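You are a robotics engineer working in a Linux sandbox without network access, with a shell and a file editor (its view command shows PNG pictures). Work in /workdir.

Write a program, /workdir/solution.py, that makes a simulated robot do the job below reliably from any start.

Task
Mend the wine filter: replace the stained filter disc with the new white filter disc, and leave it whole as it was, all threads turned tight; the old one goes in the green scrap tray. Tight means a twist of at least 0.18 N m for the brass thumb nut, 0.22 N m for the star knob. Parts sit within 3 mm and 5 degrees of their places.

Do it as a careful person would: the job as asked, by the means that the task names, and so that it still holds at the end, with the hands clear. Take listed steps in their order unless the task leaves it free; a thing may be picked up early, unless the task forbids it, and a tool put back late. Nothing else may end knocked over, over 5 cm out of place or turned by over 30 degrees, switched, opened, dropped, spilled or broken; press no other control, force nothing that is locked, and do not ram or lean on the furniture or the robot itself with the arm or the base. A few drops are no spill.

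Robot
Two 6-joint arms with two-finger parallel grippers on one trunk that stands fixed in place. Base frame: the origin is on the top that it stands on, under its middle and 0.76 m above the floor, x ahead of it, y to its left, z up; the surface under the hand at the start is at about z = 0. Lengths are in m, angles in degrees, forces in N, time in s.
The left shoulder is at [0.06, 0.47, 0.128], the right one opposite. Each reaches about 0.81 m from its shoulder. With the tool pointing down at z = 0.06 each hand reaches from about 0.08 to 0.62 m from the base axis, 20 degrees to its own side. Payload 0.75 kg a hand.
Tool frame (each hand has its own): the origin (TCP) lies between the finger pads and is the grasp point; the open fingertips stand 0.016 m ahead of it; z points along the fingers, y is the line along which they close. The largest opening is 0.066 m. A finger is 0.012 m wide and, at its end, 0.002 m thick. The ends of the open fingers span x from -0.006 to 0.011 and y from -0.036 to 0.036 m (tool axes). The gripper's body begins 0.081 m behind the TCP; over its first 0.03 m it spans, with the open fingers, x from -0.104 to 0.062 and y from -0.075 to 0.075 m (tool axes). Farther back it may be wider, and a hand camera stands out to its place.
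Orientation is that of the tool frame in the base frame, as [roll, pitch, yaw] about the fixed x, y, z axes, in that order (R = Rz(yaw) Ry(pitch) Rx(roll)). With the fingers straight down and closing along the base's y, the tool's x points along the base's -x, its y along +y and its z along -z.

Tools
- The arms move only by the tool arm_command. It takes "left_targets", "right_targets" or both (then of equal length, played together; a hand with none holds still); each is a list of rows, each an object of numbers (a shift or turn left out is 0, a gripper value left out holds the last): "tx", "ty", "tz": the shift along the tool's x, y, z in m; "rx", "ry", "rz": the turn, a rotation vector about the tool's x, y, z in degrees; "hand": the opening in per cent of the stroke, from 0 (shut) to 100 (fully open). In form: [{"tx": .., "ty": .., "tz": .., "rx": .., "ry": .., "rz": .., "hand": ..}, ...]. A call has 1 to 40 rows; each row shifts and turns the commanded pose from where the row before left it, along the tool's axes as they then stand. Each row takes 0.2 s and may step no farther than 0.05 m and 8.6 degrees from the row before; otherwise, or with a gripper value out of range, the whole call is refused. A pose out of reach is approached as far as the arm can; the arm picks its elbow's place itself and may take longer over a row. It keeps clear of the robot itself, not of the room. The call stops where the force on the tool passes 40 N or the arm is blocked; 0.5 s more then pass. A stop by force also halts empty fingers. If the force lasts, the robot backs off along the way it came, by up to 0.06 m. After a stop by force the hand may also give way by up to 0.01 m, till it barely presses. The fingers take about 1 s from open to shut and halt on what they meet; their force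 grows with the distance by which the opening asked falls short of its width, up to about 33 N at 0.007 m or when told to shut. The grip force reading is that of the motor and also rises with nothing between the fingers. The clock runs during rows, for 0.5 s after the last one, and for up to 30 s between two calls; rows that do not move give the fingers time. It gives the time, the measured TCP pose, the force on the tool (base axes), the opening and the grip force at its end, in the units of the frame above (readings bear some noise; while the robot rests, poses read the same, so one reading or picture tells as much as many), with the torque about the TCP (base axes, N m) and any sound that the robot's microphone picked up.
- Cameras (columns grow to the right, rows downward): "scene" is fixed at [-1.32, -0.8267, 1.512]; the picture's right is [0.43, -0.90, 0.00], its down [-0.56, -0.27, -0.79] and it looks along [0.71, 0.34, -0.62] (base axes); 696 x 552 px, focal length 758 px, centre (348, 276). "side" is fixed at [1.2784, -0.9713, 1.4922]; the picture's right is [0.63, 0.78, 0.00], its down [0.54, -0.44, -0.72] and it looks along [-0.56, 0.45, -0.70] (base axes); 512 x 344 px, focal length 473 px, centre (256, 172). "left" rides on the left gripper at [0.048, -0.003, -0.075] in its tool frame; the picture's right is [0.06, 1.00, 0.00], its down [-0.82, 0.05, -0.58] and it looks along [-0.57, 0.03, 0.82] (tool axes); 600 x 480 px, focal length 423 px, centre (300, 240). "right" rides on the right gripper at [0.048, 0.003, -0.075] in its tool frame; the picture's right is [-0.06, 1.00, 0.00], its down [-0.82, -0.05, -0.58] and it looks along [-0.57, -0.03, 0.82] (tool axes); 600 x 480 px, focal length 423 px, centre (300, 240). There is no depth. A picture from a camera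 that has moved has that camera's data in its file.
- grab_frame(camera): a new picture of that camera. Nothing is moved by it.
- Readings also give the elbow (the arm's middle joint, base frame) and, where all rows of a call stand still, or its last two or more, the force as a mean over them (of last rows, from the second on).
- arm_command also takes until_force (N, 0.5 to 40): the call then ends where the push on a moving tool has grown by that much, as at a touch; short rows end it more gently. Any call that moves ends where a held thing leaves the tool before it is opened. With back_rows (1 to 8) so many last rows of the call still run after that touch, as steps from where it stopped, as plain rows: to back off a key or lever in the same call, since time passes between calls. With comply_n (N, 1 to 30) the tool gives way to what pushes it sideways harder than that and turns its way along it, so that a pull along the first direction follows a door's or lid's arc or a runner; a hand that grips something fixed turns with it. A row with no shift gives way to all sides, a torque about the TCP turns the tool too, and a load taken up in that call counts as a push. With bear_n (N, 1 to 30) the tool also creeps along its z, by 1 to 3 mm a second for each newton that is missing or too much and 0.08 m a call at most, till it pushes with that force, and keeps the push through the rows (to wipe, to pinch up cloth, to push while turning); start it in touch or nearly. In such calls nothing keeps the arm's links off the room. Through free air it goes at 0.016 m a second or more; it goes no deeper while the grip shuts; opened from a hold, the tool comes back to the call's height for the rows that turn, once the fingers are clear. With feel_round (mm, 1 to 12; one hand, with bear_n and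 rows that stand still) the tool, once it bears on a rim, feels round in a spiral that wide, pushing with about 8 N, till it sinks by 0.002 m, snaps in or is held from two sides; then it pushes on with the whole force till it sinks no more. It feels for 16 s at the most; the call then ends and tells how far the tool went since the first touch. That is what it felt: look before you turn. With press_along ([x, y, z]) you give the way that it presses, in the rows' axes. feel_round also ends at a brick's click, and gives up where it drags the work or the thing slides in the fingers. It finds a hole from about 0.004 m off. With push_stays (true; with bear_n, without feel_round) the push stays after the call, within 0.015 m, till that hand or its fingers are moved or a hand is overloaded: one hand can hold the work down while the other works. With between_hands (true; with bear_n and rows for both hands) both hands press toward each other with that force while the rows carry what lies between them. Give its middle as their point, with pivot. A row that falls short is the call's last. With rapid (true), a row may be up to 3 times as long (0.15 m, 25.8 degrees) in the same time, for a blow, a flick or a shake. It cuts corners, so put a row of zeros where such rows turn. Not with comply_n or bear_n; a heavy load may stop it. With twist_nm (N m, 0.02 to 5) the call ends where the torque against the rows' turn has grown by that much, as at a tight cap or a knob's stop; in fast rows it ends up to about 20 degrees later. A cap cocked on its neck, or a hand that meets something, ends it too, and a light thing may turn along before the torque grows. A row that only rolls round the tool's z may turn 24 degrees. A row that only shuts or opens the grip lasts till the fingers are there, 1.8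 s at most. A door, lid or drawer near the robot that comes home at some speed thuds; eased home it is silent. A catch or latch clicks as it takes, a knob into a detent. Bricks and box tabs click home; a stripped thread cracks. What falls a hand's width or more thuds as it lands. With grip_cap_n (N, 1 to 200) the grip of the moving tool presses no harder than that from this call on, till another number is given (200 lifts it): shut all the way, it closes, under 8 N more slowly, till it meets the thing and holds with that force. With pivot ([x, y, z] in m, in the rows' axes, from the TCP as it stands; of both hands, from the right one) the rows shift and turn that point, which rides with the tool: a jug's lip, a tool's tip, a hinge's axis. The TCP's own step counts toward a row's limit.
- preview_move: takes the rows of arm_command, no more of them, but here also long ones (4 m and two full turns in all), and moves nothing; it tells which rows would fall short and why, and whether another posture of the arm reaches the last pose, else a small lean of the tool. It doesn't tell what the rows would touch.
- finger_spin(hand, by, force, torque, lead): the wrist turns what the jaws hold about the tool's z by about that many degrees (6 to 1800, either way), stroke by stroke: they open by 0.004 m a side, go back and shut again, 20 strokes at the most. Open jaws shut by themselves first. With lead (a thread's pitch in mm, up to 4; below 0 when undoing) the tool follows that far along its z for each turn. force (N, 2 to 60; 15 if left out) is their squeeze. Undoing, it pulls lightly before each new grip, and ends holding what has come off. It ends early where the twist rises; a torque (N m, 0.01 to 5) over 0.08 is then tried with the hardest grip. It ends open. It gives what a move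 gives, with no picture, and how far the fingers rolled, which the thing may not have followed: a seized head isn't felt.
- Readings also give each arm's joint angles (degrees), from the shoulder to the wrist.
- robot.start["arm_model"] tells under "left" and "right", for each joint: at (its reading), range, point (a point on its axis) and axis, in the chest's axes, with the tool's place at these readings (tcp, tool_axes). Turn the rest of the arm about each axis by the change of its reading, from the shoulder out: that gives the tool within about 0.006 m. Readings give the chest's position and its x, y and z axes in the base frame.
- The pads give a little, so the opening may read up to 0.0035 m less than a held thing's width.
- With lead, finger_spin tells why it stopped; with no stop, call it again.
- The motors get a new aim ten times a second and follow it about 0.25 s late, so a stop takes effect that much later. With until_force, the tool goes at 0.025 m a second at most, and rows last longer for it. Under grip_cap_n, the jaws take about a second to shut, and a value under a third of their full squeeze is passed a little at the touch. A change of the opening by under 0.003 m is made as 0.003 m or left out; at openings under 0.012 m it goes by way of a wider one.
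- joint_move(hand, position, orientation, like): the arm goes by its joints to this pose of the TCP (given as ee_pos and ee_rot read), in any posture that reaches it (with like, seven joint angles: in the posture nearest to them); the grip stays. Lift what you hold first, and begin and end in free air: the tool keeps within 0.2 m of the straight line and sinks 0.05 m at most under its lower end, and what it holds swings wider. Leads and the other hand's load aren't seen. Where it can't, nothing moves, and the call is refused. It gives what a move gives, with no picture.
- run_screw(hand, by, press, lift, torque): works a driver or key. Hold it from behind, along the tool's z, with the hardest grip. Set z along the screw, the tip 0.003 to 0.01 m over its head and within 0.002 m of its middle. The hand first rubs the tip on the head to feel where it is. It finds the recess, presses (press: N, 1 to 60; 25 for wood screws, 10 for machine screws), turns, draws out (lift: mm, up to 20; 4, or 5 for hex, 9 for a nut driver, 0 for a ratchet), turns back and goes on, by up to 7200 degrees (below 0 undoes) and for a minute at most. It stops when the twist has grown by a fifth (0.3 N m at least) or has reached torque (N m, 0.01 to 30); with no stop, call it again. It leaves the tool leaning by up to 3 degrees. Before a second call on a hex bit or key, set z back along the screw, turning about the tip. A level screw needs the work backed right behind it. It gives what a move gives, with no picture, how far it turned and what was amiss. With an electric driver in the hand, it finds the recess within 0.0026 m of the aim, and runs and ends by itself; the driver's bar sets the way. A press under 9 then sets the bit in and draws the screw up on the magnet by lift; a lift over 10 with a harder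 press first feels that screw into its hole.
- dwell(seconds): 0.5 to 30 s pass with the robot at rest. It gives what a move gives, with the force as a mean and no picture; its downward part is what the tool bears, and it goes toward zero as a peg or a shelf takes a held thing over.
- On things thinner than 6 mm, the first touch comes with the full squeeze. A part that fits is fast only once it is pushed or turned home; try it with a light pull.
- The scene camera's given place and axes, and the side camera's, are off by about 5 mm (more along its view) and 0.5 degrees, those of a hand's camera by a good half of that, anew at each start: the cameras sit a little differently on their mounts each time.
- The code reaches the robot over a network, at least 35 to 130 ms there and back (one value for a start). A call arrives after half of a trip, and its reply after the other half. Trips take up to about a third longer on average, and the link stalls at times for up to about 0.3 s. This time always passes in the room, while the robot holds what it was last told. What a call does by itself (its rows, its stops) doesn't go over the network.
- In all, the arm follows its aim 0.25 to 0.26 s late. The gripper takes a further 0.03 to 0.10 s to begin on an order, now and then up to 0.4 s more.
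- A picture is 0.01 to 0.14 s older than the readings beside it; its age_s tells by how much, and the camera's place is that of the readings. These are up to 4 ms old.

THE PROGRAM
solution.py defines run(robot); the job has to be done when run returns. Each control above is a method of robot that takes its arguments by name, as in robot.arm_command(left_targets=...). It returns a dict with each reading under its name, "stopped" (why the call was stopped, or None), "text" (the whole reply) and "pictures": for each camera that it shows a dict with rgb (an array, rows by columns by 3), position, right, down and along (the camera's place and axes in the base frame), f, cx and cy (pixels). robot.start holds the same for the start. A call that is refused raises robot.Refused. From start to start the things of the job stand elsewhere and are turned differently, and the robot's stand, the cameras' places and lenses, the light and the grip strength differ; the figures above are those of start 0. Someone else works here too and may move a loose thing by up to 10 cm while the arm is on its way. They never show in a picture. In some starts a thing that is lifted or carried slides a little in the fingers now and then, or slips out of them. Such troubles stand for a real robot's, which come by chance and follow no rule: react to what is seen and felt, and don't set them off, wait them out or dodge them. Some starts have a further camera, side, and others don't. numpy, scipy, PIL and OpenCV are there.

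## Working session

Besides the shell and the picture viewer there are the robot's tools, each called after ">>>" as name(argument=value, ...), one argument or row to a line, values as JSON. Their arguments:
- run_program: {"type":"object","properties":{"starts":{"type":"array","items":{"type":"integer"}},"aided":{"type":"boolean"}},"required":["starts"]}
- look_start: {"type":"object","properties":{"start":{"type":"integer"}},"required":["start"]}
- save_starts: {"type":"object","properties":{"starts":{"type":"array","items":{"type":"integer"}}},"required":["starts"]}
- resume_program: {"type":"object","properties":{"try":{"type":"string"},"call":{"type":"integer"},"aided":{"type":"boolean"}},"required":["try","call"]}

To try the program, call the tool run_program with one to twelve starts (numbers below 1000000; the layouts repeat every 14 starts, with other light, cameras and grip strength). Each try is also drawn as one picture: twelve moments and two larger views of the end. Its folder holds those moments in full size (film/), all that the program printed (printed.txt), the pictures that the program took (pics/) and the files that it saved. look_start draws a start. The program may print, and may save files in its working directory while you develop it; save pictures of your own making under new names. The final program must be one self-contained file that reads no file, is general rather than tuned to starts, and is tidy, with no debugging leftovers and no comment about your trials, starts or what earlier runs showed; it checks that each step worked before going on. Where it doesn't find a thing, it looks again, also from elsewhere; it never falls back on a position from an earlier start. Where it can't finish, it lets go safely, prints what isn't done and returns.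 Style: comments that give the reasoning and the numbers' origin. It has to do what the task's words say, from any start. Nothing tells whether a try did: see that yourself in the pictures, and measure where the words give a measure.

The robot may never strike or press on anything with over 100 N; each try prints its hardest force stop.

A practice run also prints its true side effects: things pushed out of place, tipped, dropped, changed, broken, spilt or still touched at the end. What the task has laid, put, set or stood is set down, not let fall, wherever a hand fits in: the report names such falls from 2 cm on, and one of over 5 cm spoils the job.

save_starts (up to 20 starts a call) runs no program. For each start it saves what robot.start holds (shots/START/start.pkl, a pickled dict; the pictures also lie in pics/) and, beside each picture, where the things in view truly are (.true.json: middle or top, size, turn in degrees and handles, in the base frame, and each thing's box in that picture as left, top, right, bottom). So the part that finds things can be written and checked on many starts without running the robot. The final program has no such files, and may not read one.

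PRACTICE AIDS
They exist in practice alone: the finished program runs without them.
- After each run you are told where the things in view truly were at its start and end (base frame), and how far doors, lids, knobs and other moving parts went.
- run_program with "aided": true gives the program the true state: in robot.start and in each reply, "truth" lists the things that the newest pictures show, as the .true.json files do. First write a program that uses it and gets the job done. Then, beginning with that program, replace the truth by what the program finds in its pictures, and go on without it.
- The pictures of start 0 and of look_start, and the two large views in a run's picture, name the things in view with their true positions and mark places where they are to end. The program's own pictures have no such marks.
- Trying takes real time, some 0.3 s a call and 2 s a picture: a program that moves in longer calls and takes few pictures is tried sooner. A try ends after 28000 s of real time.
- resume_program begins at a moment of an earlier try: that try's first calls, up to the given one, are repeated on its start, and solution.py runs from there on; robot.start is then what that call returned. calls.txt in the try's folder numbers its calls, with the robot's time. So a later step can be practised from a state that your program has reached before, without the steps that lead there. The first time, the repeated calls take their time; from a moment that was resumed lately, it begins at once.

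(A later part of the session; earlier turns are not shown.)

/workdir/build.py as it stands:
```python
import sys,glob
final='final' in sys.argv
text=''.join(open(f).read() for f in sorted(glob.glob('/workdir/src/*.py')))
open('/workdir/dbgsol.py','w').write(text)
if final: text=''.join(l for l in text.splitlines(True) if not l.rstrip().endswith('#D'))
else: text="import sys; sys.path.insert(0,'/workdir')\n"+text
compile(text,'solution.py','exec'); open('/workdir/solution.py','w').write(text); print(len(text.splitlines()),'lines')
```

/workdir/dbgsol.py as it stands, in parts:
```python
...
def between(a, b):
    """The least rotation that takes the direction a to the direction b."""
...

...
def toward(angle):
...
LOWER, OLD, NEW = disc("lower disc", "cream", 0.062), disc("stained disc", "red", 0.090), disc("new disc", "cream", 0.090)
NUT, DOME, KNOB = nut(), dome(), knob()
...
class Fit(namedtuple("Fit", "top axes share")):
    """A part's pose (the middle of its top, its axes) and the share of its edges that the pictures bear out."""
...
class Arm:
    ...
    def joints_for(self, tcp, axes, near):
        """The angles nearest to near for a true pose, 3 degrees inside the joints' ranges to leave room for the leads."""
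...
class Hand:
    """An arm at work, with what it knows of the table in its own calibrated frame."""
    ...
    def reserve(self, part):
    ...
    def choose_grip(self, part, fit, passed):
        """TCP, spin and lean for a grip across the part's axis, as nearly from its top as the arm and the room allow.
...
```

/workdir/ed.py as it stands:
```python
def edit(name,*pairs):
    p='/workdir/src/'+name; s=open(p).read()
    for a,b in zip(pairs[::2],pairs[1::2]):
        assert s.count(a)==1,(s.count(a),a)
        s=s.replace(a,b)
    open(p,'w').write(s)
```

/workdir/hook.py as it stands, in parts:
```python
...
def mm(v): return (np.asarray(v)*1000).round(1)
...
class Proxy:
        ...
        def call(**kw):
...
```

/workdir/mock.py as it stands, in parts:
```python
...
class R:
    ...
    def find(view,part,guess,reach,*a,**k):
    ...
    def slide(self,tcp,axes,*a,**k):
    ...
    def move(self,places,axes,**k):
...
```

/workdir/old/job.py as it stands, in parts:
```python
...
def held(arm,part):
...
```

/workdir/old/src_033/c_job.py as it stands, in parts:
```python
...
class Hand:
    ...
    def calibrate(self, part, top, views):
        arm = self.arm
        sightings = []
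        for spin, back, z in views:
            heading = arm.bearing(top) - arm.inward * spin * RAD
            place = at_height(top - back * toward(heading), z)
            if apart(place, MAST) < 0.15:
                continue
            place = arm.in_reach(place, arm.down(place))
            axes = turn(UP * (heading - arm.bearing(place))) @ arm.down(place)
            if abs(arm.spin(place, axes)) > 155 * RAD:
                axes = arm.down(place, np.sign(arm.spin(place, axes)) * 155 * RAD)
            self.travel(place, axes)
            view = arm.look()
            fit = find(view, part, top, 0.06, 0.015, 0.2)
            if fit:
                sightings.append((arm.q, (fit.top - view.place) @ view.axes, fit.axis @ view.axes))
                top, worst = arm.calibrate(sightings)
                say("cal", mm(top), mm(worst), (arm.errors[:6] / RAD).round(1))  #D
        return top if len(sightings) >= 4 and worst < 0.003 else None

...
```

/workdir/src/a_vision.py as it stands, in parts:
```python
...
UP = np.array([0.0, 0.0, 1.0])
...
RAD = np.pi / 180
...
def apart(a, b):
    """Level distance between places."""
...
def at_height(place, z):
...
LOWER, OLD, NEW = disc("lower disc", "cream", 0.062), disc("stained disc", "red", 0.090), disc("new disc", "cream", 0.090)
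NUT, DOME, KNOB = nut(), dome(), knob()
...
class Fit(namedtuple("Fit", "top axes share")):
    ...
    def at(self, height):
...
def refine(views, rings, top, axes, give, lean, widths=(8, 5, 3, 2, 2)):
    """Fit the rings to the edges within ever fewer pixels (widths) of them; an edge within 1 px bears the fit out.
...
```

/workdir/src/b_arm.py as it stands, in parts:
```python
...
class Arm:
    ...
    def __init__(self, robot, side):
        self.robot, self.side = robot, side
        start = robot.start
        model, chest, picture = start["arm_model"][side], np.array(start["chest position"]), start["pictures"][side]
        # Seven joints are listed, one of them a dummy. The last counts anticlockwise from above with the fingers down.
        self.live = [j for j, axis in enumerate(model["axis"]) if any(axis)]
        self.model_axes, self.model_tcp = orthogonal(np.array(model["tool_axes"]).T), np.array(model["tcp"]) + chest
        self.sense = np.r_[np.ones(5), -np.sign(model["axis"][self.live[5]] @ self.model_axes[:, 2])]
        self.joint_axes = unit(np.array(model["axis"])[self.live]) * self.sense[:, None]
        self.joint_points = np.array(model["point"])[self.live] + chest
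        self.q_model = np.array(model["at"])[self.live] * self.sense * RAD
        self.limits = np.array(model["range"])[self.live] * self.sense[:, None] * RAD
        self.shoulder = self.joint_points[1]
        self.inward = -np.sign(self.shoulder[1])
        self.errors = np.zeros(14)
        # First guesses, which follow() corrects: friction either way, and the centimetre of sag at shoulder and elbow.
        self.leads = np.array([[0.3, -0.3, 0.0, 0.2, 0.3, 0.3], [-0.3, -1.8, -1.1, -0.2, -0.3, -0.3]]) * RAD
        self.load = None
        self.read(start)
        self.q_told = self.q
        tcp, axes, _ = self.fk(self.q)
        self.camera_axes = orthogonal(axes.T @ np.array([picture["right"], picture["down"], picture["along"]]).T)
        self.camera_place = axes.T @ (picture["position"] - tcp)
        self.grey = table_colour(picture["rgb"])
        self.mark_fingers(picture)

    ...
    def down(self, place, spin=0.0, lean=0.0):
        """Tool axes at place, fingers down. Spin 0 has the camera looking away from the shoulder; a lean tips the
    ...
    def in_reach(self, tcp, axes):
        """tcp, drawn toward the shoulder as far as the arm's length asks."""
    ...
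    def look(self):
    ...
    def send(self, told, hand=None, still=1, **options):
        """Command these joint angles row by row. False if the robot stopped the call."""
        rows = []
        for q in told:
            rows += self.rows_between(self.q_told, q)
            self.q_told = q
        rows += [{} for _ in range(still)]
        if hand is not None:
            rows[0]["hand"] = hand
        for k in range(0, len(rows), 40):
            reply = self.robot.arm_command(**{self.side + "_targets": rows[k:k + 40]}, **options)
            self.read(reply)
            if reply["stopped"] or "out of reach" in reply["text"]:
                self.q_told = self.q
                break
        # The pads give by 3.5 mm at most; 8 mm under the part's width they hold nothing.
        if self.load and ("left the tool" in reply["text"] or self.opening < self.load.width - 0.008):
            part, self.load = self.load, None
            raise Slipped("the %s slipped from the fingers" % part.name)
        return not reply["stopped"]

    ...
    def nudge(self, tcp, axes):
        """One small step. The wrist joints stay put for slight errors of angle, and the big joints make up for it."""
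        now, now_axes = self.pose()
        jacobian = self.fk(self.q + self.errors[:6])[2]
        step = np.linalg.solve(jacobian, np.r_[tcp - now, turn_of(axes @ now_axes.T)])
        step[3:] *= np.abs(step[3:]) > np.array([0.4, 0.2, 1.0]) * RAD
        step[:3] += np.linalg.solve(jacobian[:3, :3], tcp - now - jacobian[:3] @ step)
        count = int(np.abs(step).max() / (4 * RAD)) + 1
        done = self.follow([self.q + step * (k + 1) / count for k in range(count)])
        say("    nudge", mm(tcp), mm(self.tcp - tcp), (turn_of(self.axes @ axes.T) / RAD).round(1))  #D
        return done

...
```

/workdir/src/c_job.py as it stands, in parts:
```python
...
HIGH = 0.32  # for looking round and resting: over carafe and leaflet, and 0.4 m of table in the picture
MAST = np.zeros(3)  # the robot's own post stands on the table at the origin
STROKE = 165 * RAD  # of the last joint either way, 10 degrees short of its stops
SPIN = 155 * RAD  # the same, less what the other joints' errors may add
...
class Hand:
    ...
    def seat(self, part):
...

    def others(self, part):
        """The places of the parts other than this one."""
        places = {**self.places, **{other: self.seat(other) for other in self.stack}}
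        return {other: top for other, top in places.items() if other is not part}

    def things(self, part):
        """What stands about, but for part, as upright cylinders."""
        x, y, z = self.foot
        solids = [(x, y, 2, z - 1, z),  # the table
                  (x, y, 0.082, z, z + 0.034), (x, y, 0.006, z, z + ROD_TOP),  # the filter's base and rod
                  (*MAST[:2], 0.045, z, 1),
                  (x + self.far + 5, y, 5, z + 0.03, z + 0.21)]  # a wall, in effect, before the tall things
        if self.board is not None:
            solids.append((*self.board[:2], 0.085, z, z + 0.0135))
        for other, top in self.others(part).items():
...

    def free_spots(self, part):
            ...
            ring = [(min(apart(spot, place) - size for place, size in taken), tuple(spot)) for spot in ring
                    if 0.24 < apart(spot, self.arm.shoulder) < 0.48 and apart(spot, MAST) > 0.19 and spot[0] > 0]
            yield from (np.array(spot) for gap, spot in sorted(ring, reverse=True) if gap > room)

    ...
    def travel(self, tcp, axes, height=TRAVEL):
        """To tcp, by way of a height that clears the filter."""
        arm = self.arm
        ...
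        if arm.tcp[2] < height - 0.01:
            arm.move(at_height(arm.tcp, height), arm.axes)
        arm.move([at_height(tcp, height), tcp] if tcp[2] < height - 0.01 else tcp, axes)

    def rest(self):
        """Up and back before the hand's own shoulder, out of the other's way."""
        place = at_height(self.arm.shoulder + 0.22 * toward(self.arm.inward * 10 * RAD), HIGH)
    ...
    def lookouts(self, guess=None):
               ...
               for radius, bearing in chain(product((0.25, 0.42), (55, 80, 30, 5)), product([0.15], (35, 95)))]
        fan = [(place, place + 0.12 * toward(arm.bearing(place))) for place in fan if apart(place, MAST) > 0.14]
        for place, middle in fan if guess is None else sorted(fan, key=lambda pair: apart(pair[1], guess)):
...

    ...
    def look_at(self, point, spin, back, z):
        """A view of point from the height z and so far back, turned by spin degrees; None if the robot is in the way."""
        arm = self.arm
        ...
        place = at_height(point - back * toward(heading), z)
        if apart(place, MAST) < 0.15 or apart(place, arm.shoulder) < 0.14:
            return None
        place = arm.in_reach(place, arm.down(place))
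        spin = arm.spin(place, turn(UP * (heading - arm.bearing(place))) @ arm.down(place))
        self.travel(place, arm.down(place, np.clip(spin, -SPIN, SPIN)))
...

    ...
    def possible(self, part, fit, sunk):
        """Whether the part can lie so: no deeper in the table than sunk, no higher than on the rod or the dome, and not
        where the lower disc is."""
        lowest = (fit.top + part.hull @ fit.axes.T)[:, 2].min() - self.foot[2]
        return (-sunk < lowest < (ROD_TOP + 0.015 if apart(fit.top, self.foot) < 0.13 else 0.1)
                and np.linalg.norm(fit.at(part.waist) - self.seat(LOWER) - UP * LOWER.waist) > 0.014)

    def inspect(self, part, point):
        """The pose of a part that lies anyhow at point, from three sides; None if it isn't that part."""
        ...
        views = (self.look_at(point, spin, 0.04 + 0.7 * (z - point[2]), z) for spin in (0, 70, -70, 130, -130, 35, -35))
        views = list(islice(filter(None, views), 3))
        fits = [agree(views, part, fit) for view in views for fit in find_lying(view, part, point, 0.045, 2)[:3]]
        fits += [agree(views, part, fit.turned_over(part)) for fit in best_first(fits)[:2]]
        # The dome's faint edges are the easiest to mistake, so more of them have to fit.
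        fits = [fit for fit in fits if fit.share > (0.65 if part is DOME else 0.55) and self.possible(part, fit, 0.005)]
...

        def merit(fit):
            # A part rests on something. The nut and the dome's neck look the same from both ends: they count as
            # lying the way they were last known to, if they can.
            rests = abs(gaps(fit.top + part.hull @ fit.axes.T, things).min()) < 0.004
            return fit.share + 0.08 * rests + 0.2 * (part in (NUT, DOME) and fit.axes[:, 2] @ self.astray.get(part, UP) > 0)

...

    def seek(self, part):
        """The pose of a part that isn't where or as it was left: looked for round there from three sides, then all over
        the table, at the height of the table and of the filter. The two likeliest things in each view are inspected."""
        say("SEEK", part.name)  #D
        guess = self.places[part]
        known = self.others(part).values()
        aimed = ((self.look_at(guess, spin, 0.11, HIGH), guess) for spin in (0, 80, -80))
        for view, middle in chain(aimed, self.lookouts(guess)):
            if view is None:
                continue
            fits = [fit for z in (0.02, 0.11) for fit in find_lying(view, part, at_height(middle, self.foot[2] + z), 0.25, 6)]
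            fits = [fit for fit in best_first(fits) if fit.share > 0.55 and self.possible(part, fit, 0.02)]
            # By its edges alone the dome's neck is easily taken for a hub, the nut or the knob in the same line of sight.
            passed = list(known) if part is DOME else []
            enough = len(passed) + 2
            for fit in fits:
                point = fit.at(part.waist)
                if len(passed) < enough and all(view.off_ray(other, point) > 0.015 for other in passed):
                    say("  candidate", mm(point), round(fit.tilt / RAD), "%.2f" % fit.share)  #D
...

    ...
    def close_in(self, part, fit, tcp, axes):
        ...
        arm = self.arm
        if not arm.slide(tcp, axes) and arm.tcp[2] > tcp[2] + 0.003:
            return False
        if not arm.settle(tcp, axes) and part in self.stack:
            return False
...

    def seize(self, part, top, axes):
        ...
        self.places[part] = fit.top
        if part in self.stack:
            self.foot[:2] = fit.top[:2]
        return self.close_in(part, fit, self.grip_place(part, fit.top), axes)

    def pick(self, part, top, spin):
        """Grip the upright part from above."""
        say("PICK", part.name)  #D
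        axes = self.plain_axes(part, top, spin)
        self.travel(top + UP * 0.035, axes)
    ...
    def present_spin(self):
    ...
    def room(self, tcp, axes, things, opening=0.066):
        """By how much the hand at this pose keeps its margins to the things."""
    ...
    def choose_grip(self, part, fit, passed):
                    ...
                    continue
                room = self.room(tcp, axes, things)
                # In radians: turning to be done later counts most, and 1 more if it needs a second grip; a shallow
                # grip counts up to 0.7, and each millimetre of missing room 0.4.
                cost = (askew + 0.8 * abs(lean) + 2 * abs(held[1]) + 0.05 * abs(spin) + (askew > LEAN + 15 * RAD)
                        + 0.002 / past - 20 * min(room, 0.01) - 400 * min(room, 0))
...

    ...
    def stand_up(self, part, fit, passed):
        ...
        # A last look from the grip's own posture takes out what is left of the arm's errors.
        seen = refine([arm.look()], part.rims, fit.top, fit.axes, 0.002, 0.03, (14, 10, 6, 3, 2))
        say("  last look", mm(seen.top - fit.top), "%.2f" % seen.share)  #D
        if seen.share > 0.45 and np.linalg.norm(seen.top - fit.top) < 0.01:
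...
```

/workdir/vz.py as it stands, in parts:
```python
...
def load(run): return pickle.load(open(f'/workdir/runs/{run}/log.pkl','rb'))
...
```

```bash
cd /workdir && python3 - <<'E'
from ed import edit
edit('b_arm.py','''        """Command these joint angles row by row. False if the robot stopped the call."""
        rows = []''','''        """Command these joint angles row by row. False if the robot stopped the call or couldn't follow it."""
        rows, done = [], True''',
'''                self.q_told = self.q
                break''','''                self.q_told, done = self.q, False
                break''',
'''        return not reply["stopped"]''','''        return done''')
edit('c_job.py','''MAST = np.zeros(3)  # the robot's own post stands on the table at the origin
''','',
'''    def others(self, part):''','''    def off_mast(self, place):
        """How far place is from the robot's own mast and from all that lies behind it, as this arm sees it. The mast
        stands on the table at the origin and leans back."""
        return np.hypot(max(place[0], 0), max(-self.arm.inward * place[1], 0))

    def others(self, part):''',
'''                  (*MAST[:2], 0.045, z, 1),
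                  (x + self.far + 5, y, 5, z + 0.03, z + 0.21)]  # a wall, in effect, before the tall things
''','''                  (x + self.far + 5, y, 5, z + 0.03, z + 0.27),  # a wall, in effect, before the tall things
                  (0, 0, 0.045, z, z + 0.08)]  # the mast's foot
        solids += [(back, 0, 0.035, z, 1) for back in (0, -0.05, -0.1, -0.15)]  # the mast, and the table that it overhangs
''',
'''and apart(spot, MAST) > 0.19 and spot[0] > 0]''','''and self.off_mast(spot) > 0.19 and spot[0] > 0]''',
'''        """To tcp, by way of a height that clears the filter."""''','''        """To tcp, by way of a height that clears the filter, and round the mast."""''',
'''            arm.move(at_height(arm.tcp, height), arm.axes)
        arm.move([at_height(tcp, height), tcp]''','''            arm.move(at_height(arm.tcp, height), arm.axes)
        if min(map(self.off_mast, np.linspace(arm.tcp, tcp, 12))) < min(0.1, self.off_mast(arm.tcp), self.off_mast(tcp)):
            corner = np.array([0.15, -arm.inward * 0.15, arm.tcp[2]])
            arm.move(corner, arm.down(corner, self.present_spin()))
        arm.move([at_height(tcp, height), tcp]''',
''' for place in fan if apart(place, MAST) > 0.14]''',''' for place in fan if self.off_mast(place) > 0.14]''',
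'''        """A view of point from the height z and so far back, turned by spin degrees; None if the robot is in the way."""''',
'''        """A view of point from the height z and so far back, turned by spin degrees; None if there is no room there."""''',
'''        if apart(place, MAST) < 0.15 or apart(place, arm.shoulder) < 0.14:
            return None
        place = arm.in_reach(place, arm.down(place))
''','''        if apart(place, arm.shoulder) < 0.14:
            return None
        place = arm.in_reach(place, arm.down(place))
        # The hand's body stands out by 0.104, and the open fingers by about 0.05.
        if self.off_mast(place) < 0.15 or z < HIGH and self.foot is not None and place[0] + 0.05 > self.foot[0] + self.far:
            return None
''',
'''        """Whether the part can lie so: no deeper in the table than sunk, no higher than on the rod or the dome, and not
        where the lower disc is."""''','''        """Whether the part can lie so, where a hand can get at it: no deeper in the table than sunk, no higher than on
        the rod or the dome, not where the lower disc is, and not among the tall things."""''',
'''- UP * LOWER.waist) > 0.014)''','''- UP * LOWER.waist) > 0.014
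                and fit.top[0] < self.foot[0] + self.far + 0.04)''',
'''            # A part rests on something. The nut and the dome's neck look the same from both ends: they count as
            # lying the way they were last known to, if they can.''','''            # A part rests on something. The nut looks the same from both ends: it counts as lying the way it was last
            # known to.''',
'''(part in (NUT, DOME) and fit.axes''','''(part is NUT and fit.axes''',
'''        """The pose of a part that isn't where or as it was left: looked for round there from three sides, then all over
        the table, at the height of the table and of the filter. The two likeliest things in each view are inspected."""
        say("SEEK", part.name)  #D
        guess = self.places[part]
        known = self.others(part).values()
        aimed =''','''        """The pose of a part that isn't where or as it was left: looked for round there from three sides, then all over
        the table, at the height of the table and of the filter. The two likeliest things in each view are inspected."""
        say("SEEK", part.name)  #D
        guess = self.places[part]
        # A part that was last over the filter may have dropped back onto the rod, where it is hard to tell from afar.
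        fit = apart(guess, self.foot) < 0.08 and self.inspect(part, self.seat(part) + UP * (part.waist + part.thread))
        if fit:
            return fit
        aimed =''',
'''            # By its edges alone the dome's neck is easily taken for a hub, the nut or the knob in the same line of sight.
            passed = list(known) if part is DOME else []
            enough = len(passed) + 2
            for fit in fits:
                point = fit.at(part.waist)
                if len(passed) < enough and''','''            passed = []
            for fit in fits:
                point = fit.at(part.waist)
                if len(passed) < 2 and''',
'''        if not arm.slide(tcp, axes) and arm.tcp[2] > tcp[2] + 0.003:
            return False
''','''        if not arm.slide(tcp, axes):
            # Off the filter heights are less sure, and fingertips that land a little early are on what lies below.
            if arm.tcp[2] > tcp[2] + (0.003 if part in self.stack else 0.006):
                return False
            if part not in self.stack:
                tcp = at_height(tcp, max(tcp[2], arm.tcp[2]))
''',
'''                room = self.room(tcp, axes, things)
''','''                room = self.room(tcp, axes, things)
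                if room < -0.03:  # more than the margins and the things' rough shapes can account for
                    continue
''',
'''        seen = refine([arm.look()], part.rims, fit.top, fit.axes, 0.002, 0.03, (14, 10, 6, 3, 2))
''','''        view = arm.look()
        seen = (fit.tilt < 4 * RAD and find(view, part, fit.top, 0.012)
                or refine([view], part.rims, fit.top, fit.axes, 0.002, 0.03, (14, 10, 6, 3, 2)))
''',
'''            if part in self.stack:
                # Level and at its height, it is still on the rod: the whole filter has been moved.
                if fit.tilt < 4 * RAD and -0.004 < fit.top[2] - self.seat(part)[2] < part.thread + 0.004:
                    self.foot[:2] = fit.top[:2]
                    self.astray.pop(part, None)
                    continue
                self.stack.remove(part)
''','''            # Level and at its height, it is on the rod: it has dropped onto it, or the whole filter has been moved.
            level = fit.tilt < 5 * RAD and -0.004 < fit.top[2] - self.seat(part)[2] < part.thread + 0.004
            on_rod = level and (part in self.stack or apart(fit.top, self.foot) < 0.005)
            self.stack = [other for other in self.stack if other is not part] + [part] * bool(on_rod)
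            if on_rod:
                self.foot[:2] = fit.top[:2]
                self.astray.pop(part, None)
                continue
''')
E
grep -n "MAST" src/*.py; sed -n 1,80p mock.py
```

```text
"""kinematic mock: ideal arm, truthful vision; reports reach failures and clipped moves"""
import sys,pickle,numpy as np,inspect
import dbgsol as S, hook
from dbgsol import *
start=pickle.load(open('/workdir/shots/1/start.pkl','rb'))
class R:
    Refused=RuntimeError
R.start=start
def caller(n=2): return sys._getframe(n).f_code.co_name
def trial(F,tray_off=(0.06,-0.24),verbose=False):
    F=np.r_[F,0]; notes=[]; truth={NEW:F+[.025,.215,.042]}
    for p in (LOWER,OLD,NUT,DOME,KNOB): truth[p]=F+UP*p.seat
    hands=Hand(R,'left',far=.29),Hand(R,'right',far=.2)
    low={'mast':9,'q5':9}
    def send(self,told,hand=None,still=1,**o):
        for q in told:
            self.rows_between(self.q_told,q); self.q_told=self.q=np.array(q)
            tcp,axes=self.pose(); pts=tcp+hand_points(.066)[0]@axes.T
            low['mast']=min(low['mast'],np.hypot(pts[:,0],pts[:,1]).min()); low['q5']=min(low['q5'],q[4])
            if np.any(q<self.limits.min(1)) or np.any(q>self.limits.max(1)): notes.append('limit')
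        if hand==100 and getattr(self,'part',None):
            h=[h for h in hands if h.arm is self][0]; truth[self.part]=h.places[self.part].copy(); self.part=None
        return True
    class V:
        def __init__(s,arm): s.place,s.axes=arm.camera(); s.arm=arm
        def sees(s,p,m):
            l=(p-s.place)@s.axes; u=423*l[:2]/l[2]; r=423*m/l[2]
            return l[2]>0 and abs(u[0])+r<300 and abs(u[1])+r<240
    def find(view,part,guess,reach,*a,**k):
        if caller()=='in_hand': return None
        t=truth[part]
        if apart(t,guess)<reach and view.sees(t,0): return Fit(t.copy(),np.eye(3),1)
        if caller()!='look_round': notes.append('unseen %s %s'%(caller(),part.name))
    def cal(self,sight):
        place,axes=self.camera(sight[-1][0]); return place+axes@sight[-1][1],0
    def shut(self,part): self.load=self.part=part; return True
    def wake(self): self.leads*=0; self.q_told=self.q
    slide0,move0=O['slide'],O['move']
    def slide(self,tcp,axes,*a,**k):
        c=caller()
        if c=='thread_on' and k.get('give')==0.008: tcp=tcp+UP*.008
        if c=='put_down': tcp=tcp+UP*.01
        r=slide0(self,tcp,axes,*a,**k)
        if not r: notes.append('slide blocked '+c)
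        return r
    def move(self,places,axes,**k):
        c=caller()
        for p in np.atleast_2d(places):
            d=apart(self.in_reach(p,axes),p)
            if d>0.002 and c in('put_down','thread_on','put_on'): notes.append('%s %s clip %.0f z%.0f'%(c,getattr(self.load,'name',''),d*1e3,p[2]*1e3))
        move0(self,places,axes,**k)
    def follow(self,path,gain=0): return send(self,path)
    def unscrew(self,part):
        top=truth[part]=truth[part]+UP*part.thread
        self.arm.roll(STROKE-self.arm.q[5]); self.places[part]=top; self.regrip(part,top,-STROKE); self.arm.roll(STROKE-self.arm.q[5]); self.comes_up()
    def screw(self,part):
        self.arm.roll(-STROKE-self.arm.q[5]); self.places[part]=self.seat(part); self.regrip(part,self.seat(part),STROKE)
    Arm.send,Arm.look,Arm.calibrate,Arm.shut_on,Arm.wake,Arm.slide,Arm.move,Arm.follow=send,lambda s:V(s),cal,shut,wake,slide,move,follow
    Hand.unscrew,Hand.screw_on=unscrew,screw; S.find=find
    tray=F+[*tray_off,.004]
    def ft(v,z):
        g=[tray+[a,b,0] for a in np.linspace(-.08,.08,5) for b in np.linspace(-.08,.08,5)]; g=[p for p in g if v.sees(p,0)]
        return (np.mean(g,0) if len(g)>4 else None),len(g)==25
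    S.find_tray=ft
    def persist(self,step,part): step(part,[])
    def seek(self,part): raise Failed('seek '+part.name)
    Hand.persist,Hand.seek=persist,seek
    res='ok'
    for name,step in steps(*hands):
        try: step()
        except Failed as e:
            import traceback
            res='FAIL %s: %s @%s'%(name,e,'>'.join(f.name for f in traceback.extract_tb(e.__traceback__)[1:])); break
    print(F[:2],res,'mast %.0f q5 %.0f'%(low['mast']*1e3,low['q5']/RAD),sorted(set(notes)))
O={'slide':Arm.slide,'move':Arm.move}
if __name__=='__main__':
    for x in (.145,.195,.245,.295):
        for y in (-.057,-.007,.043,.093): trial([x,y],*map(eval,sys.argv[1:]))
```

```bash
cd /workdir && python3 - <<'E'
from ed import edit
edit('c_job.py','''        views = list(islice(filter(None, views), 3))
''','''        views = list(islice(filter(None, views), 3))
        if len(views) < 2:
            return None
''')
E
python3 build.py && python3 mock.py 2>&1 | cut -c1-220
```

```text
1522 lines
[ 0.145 -0.057] ok mast 26 q5 45 ['put_down dome clip 27 z250', 'put_on  clip 6 z213', 'thread_on dome clip 28 z250']
[ 0.145 -0.007] ok mast 31 q5 46 []
[0.145 0.043] ok mast 44 q5 46 []
[0.145 0.093] ok mast 65 q5 44 []
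[ 0.195 -0.057] ok mast 59 q5 47 ['put_down dome clip 37 z250', 'put_down star knob clip 6 z171', 'put_on  clip 16 z213', 'thread_on dome clip 38 z250', 'thread_on dome clip 7 z195']
[ 0.195 -0.007] ok mast 66 q5 46 []
[0.195 0.043] ok mast 66 q5 44 []
[0.195 0.093] ok mast 66 q5 40 []
[ 0.245 -0.057] FAIL put on the new disc: a pose is out of the left arm's reach @persist>put_on>move>move>joints_for mast 84 q5 51 ['limit', 'put_down dome clip 38 z250', 'put_down star knob clip 36 z171', 'put_down thum
[ 0.245 -0.007] ok mast 66 q5 52 ['put_down dome clip 5 z250', 'thread_on dome clip 5 z250']
[0.245 0.043] ok mast 66 q5 50 []
[0.245 0.093] ok mast 66 q5 36 []
[ 0.295 -0.057] FAIL take off the star knob: the star knob can't be gripped again @persist>take_off>unscrew>regrip mast 151 q5 -37 ['limit']
[ 0.295 -0.007] ok mast 97 q5 45 ['put_down dome clip 25 z250', 'put_on  clip 4 z213', 'thread_on dome clip 26 z250']
[0.295 0.043] ok mast 84 q5 44 []
[0.295 0.093] ok mast 90 q5 33 []
```

```bash
cd /workdir && cat > t_plan.py <<'E'
import pickle,sys,time
from dbgsol import *
import hook
class R: start=pickle.load(open('/workdir/shots/1/start.pkl','rb'))
h=Hand(R,'left',.29); h.foot=np.array([.195,-.007,0]); h.board=h.foot+[.025,.215,0]; h.places[NEW]=h.board+UP*.042; h.stack=[LOWER,OLD,NUT]
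for p in (DOME,KNOB,NUT): h.reserve(p)
h.places[KNOB]=h.spots[KNOB]+UP*.027
print({p.name:mm(s) for p,s in h.spots.items()})
for c in ([.06,.17],[.36,.05],[.0,.3],[.1,.09],[.3,-.13]):
    out=[]
    for a in range(0,360,45):
        axes=between(UP,toward(a*RAD)); fit=Fit(np.r_[c,.063]+axes[:,2]*.055,axes,1)
        h.arm.q=h.arm.joints_for(np.array([.2,.2,.2]),h.arm.down(np.array([.2,.2,.2])),h.arm.q)
        try:
            tcp,spin,lean=h.choose_grip(DOME,fit,[]); ax=h.arm.down(tcp,spin,lean); held=axes[:,2]@ax
            out.append('%d:l%d ask%d r%d'%(a,lean/RAD,np.arctan2(held[0],-held[2])/RAD,1e3*h.room(tcp,ax,h.things(DOME))))
        except Failed as e: out.append('%d:--'%a)
    print(c,' | '.join(out))
E
python3 t_plan.py
```

```text
{'dome': array([381.8, 123.8,   0. ]), 'star knob': array([ 60.2, 185.5,   0. ]), 'thumb nut': array([387.1, 267.4,   0. ])}
[0.06, 0.17] 0:l-33 ask56 r31 | 45:l-33 ask56 r30 | 90:l-33 ask56 r30 | 135:l-33 ask56 r30 | 180:l-33 ask56 r32 | 225:l-22 ask67 r-19 | 270:l22 ask-67 r-24 | 315:l-33 ask56 r17
[0.36, 0.05] 0:-- | 45:l-22 ask67 r-26 | 90:l-33 ask56 r36 | 135:l-33 ask56 r33 | 180:l-33 ask56 r12 | 225:l-33 ask56 r20 | 270:-- | 315:--
[0.0, 0.3] 0:l-33 ask56 r50 | 45:l-33 ask56 r54 | 90:l-22 ask67 r54 | 135:l-33 ask56 r54 | 180:l-33 ask56 r54 | 225:l45 ask-45 r46 | 270:l33 ask-56 r15 | 315:l-33 ask56 r44
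[0.1, 0.09] 0:l-33 ask56 r3 | 45:l-33 ask56 r27 | 90:l-22 ask67 r31 | 135:l-33 ask56 r30 | 180:-- | 225:-- | 270:l22 ask-67 r-25 | 315:l-33 ask56 r-8
[0.3, -0.13] 0:-- | 45:-- | 90:l-33 ask56 r13 | 135:l-22 ask67 r10 | 180:-- | 225:-- | 270:-- | 315:--
```

```bash
cd /workdir && sed -i "s/^ODDS=.*/ODDS={'star knob':0.6,'dome':0.6,'thumb nut':0.4,'stained disc':0.5,'new disc':0.4}/" ex_chaos.py && python3 build.py && cp ex_chaos.py solution.py && cp -r src old/src_043
```

```text
1522 lines
```

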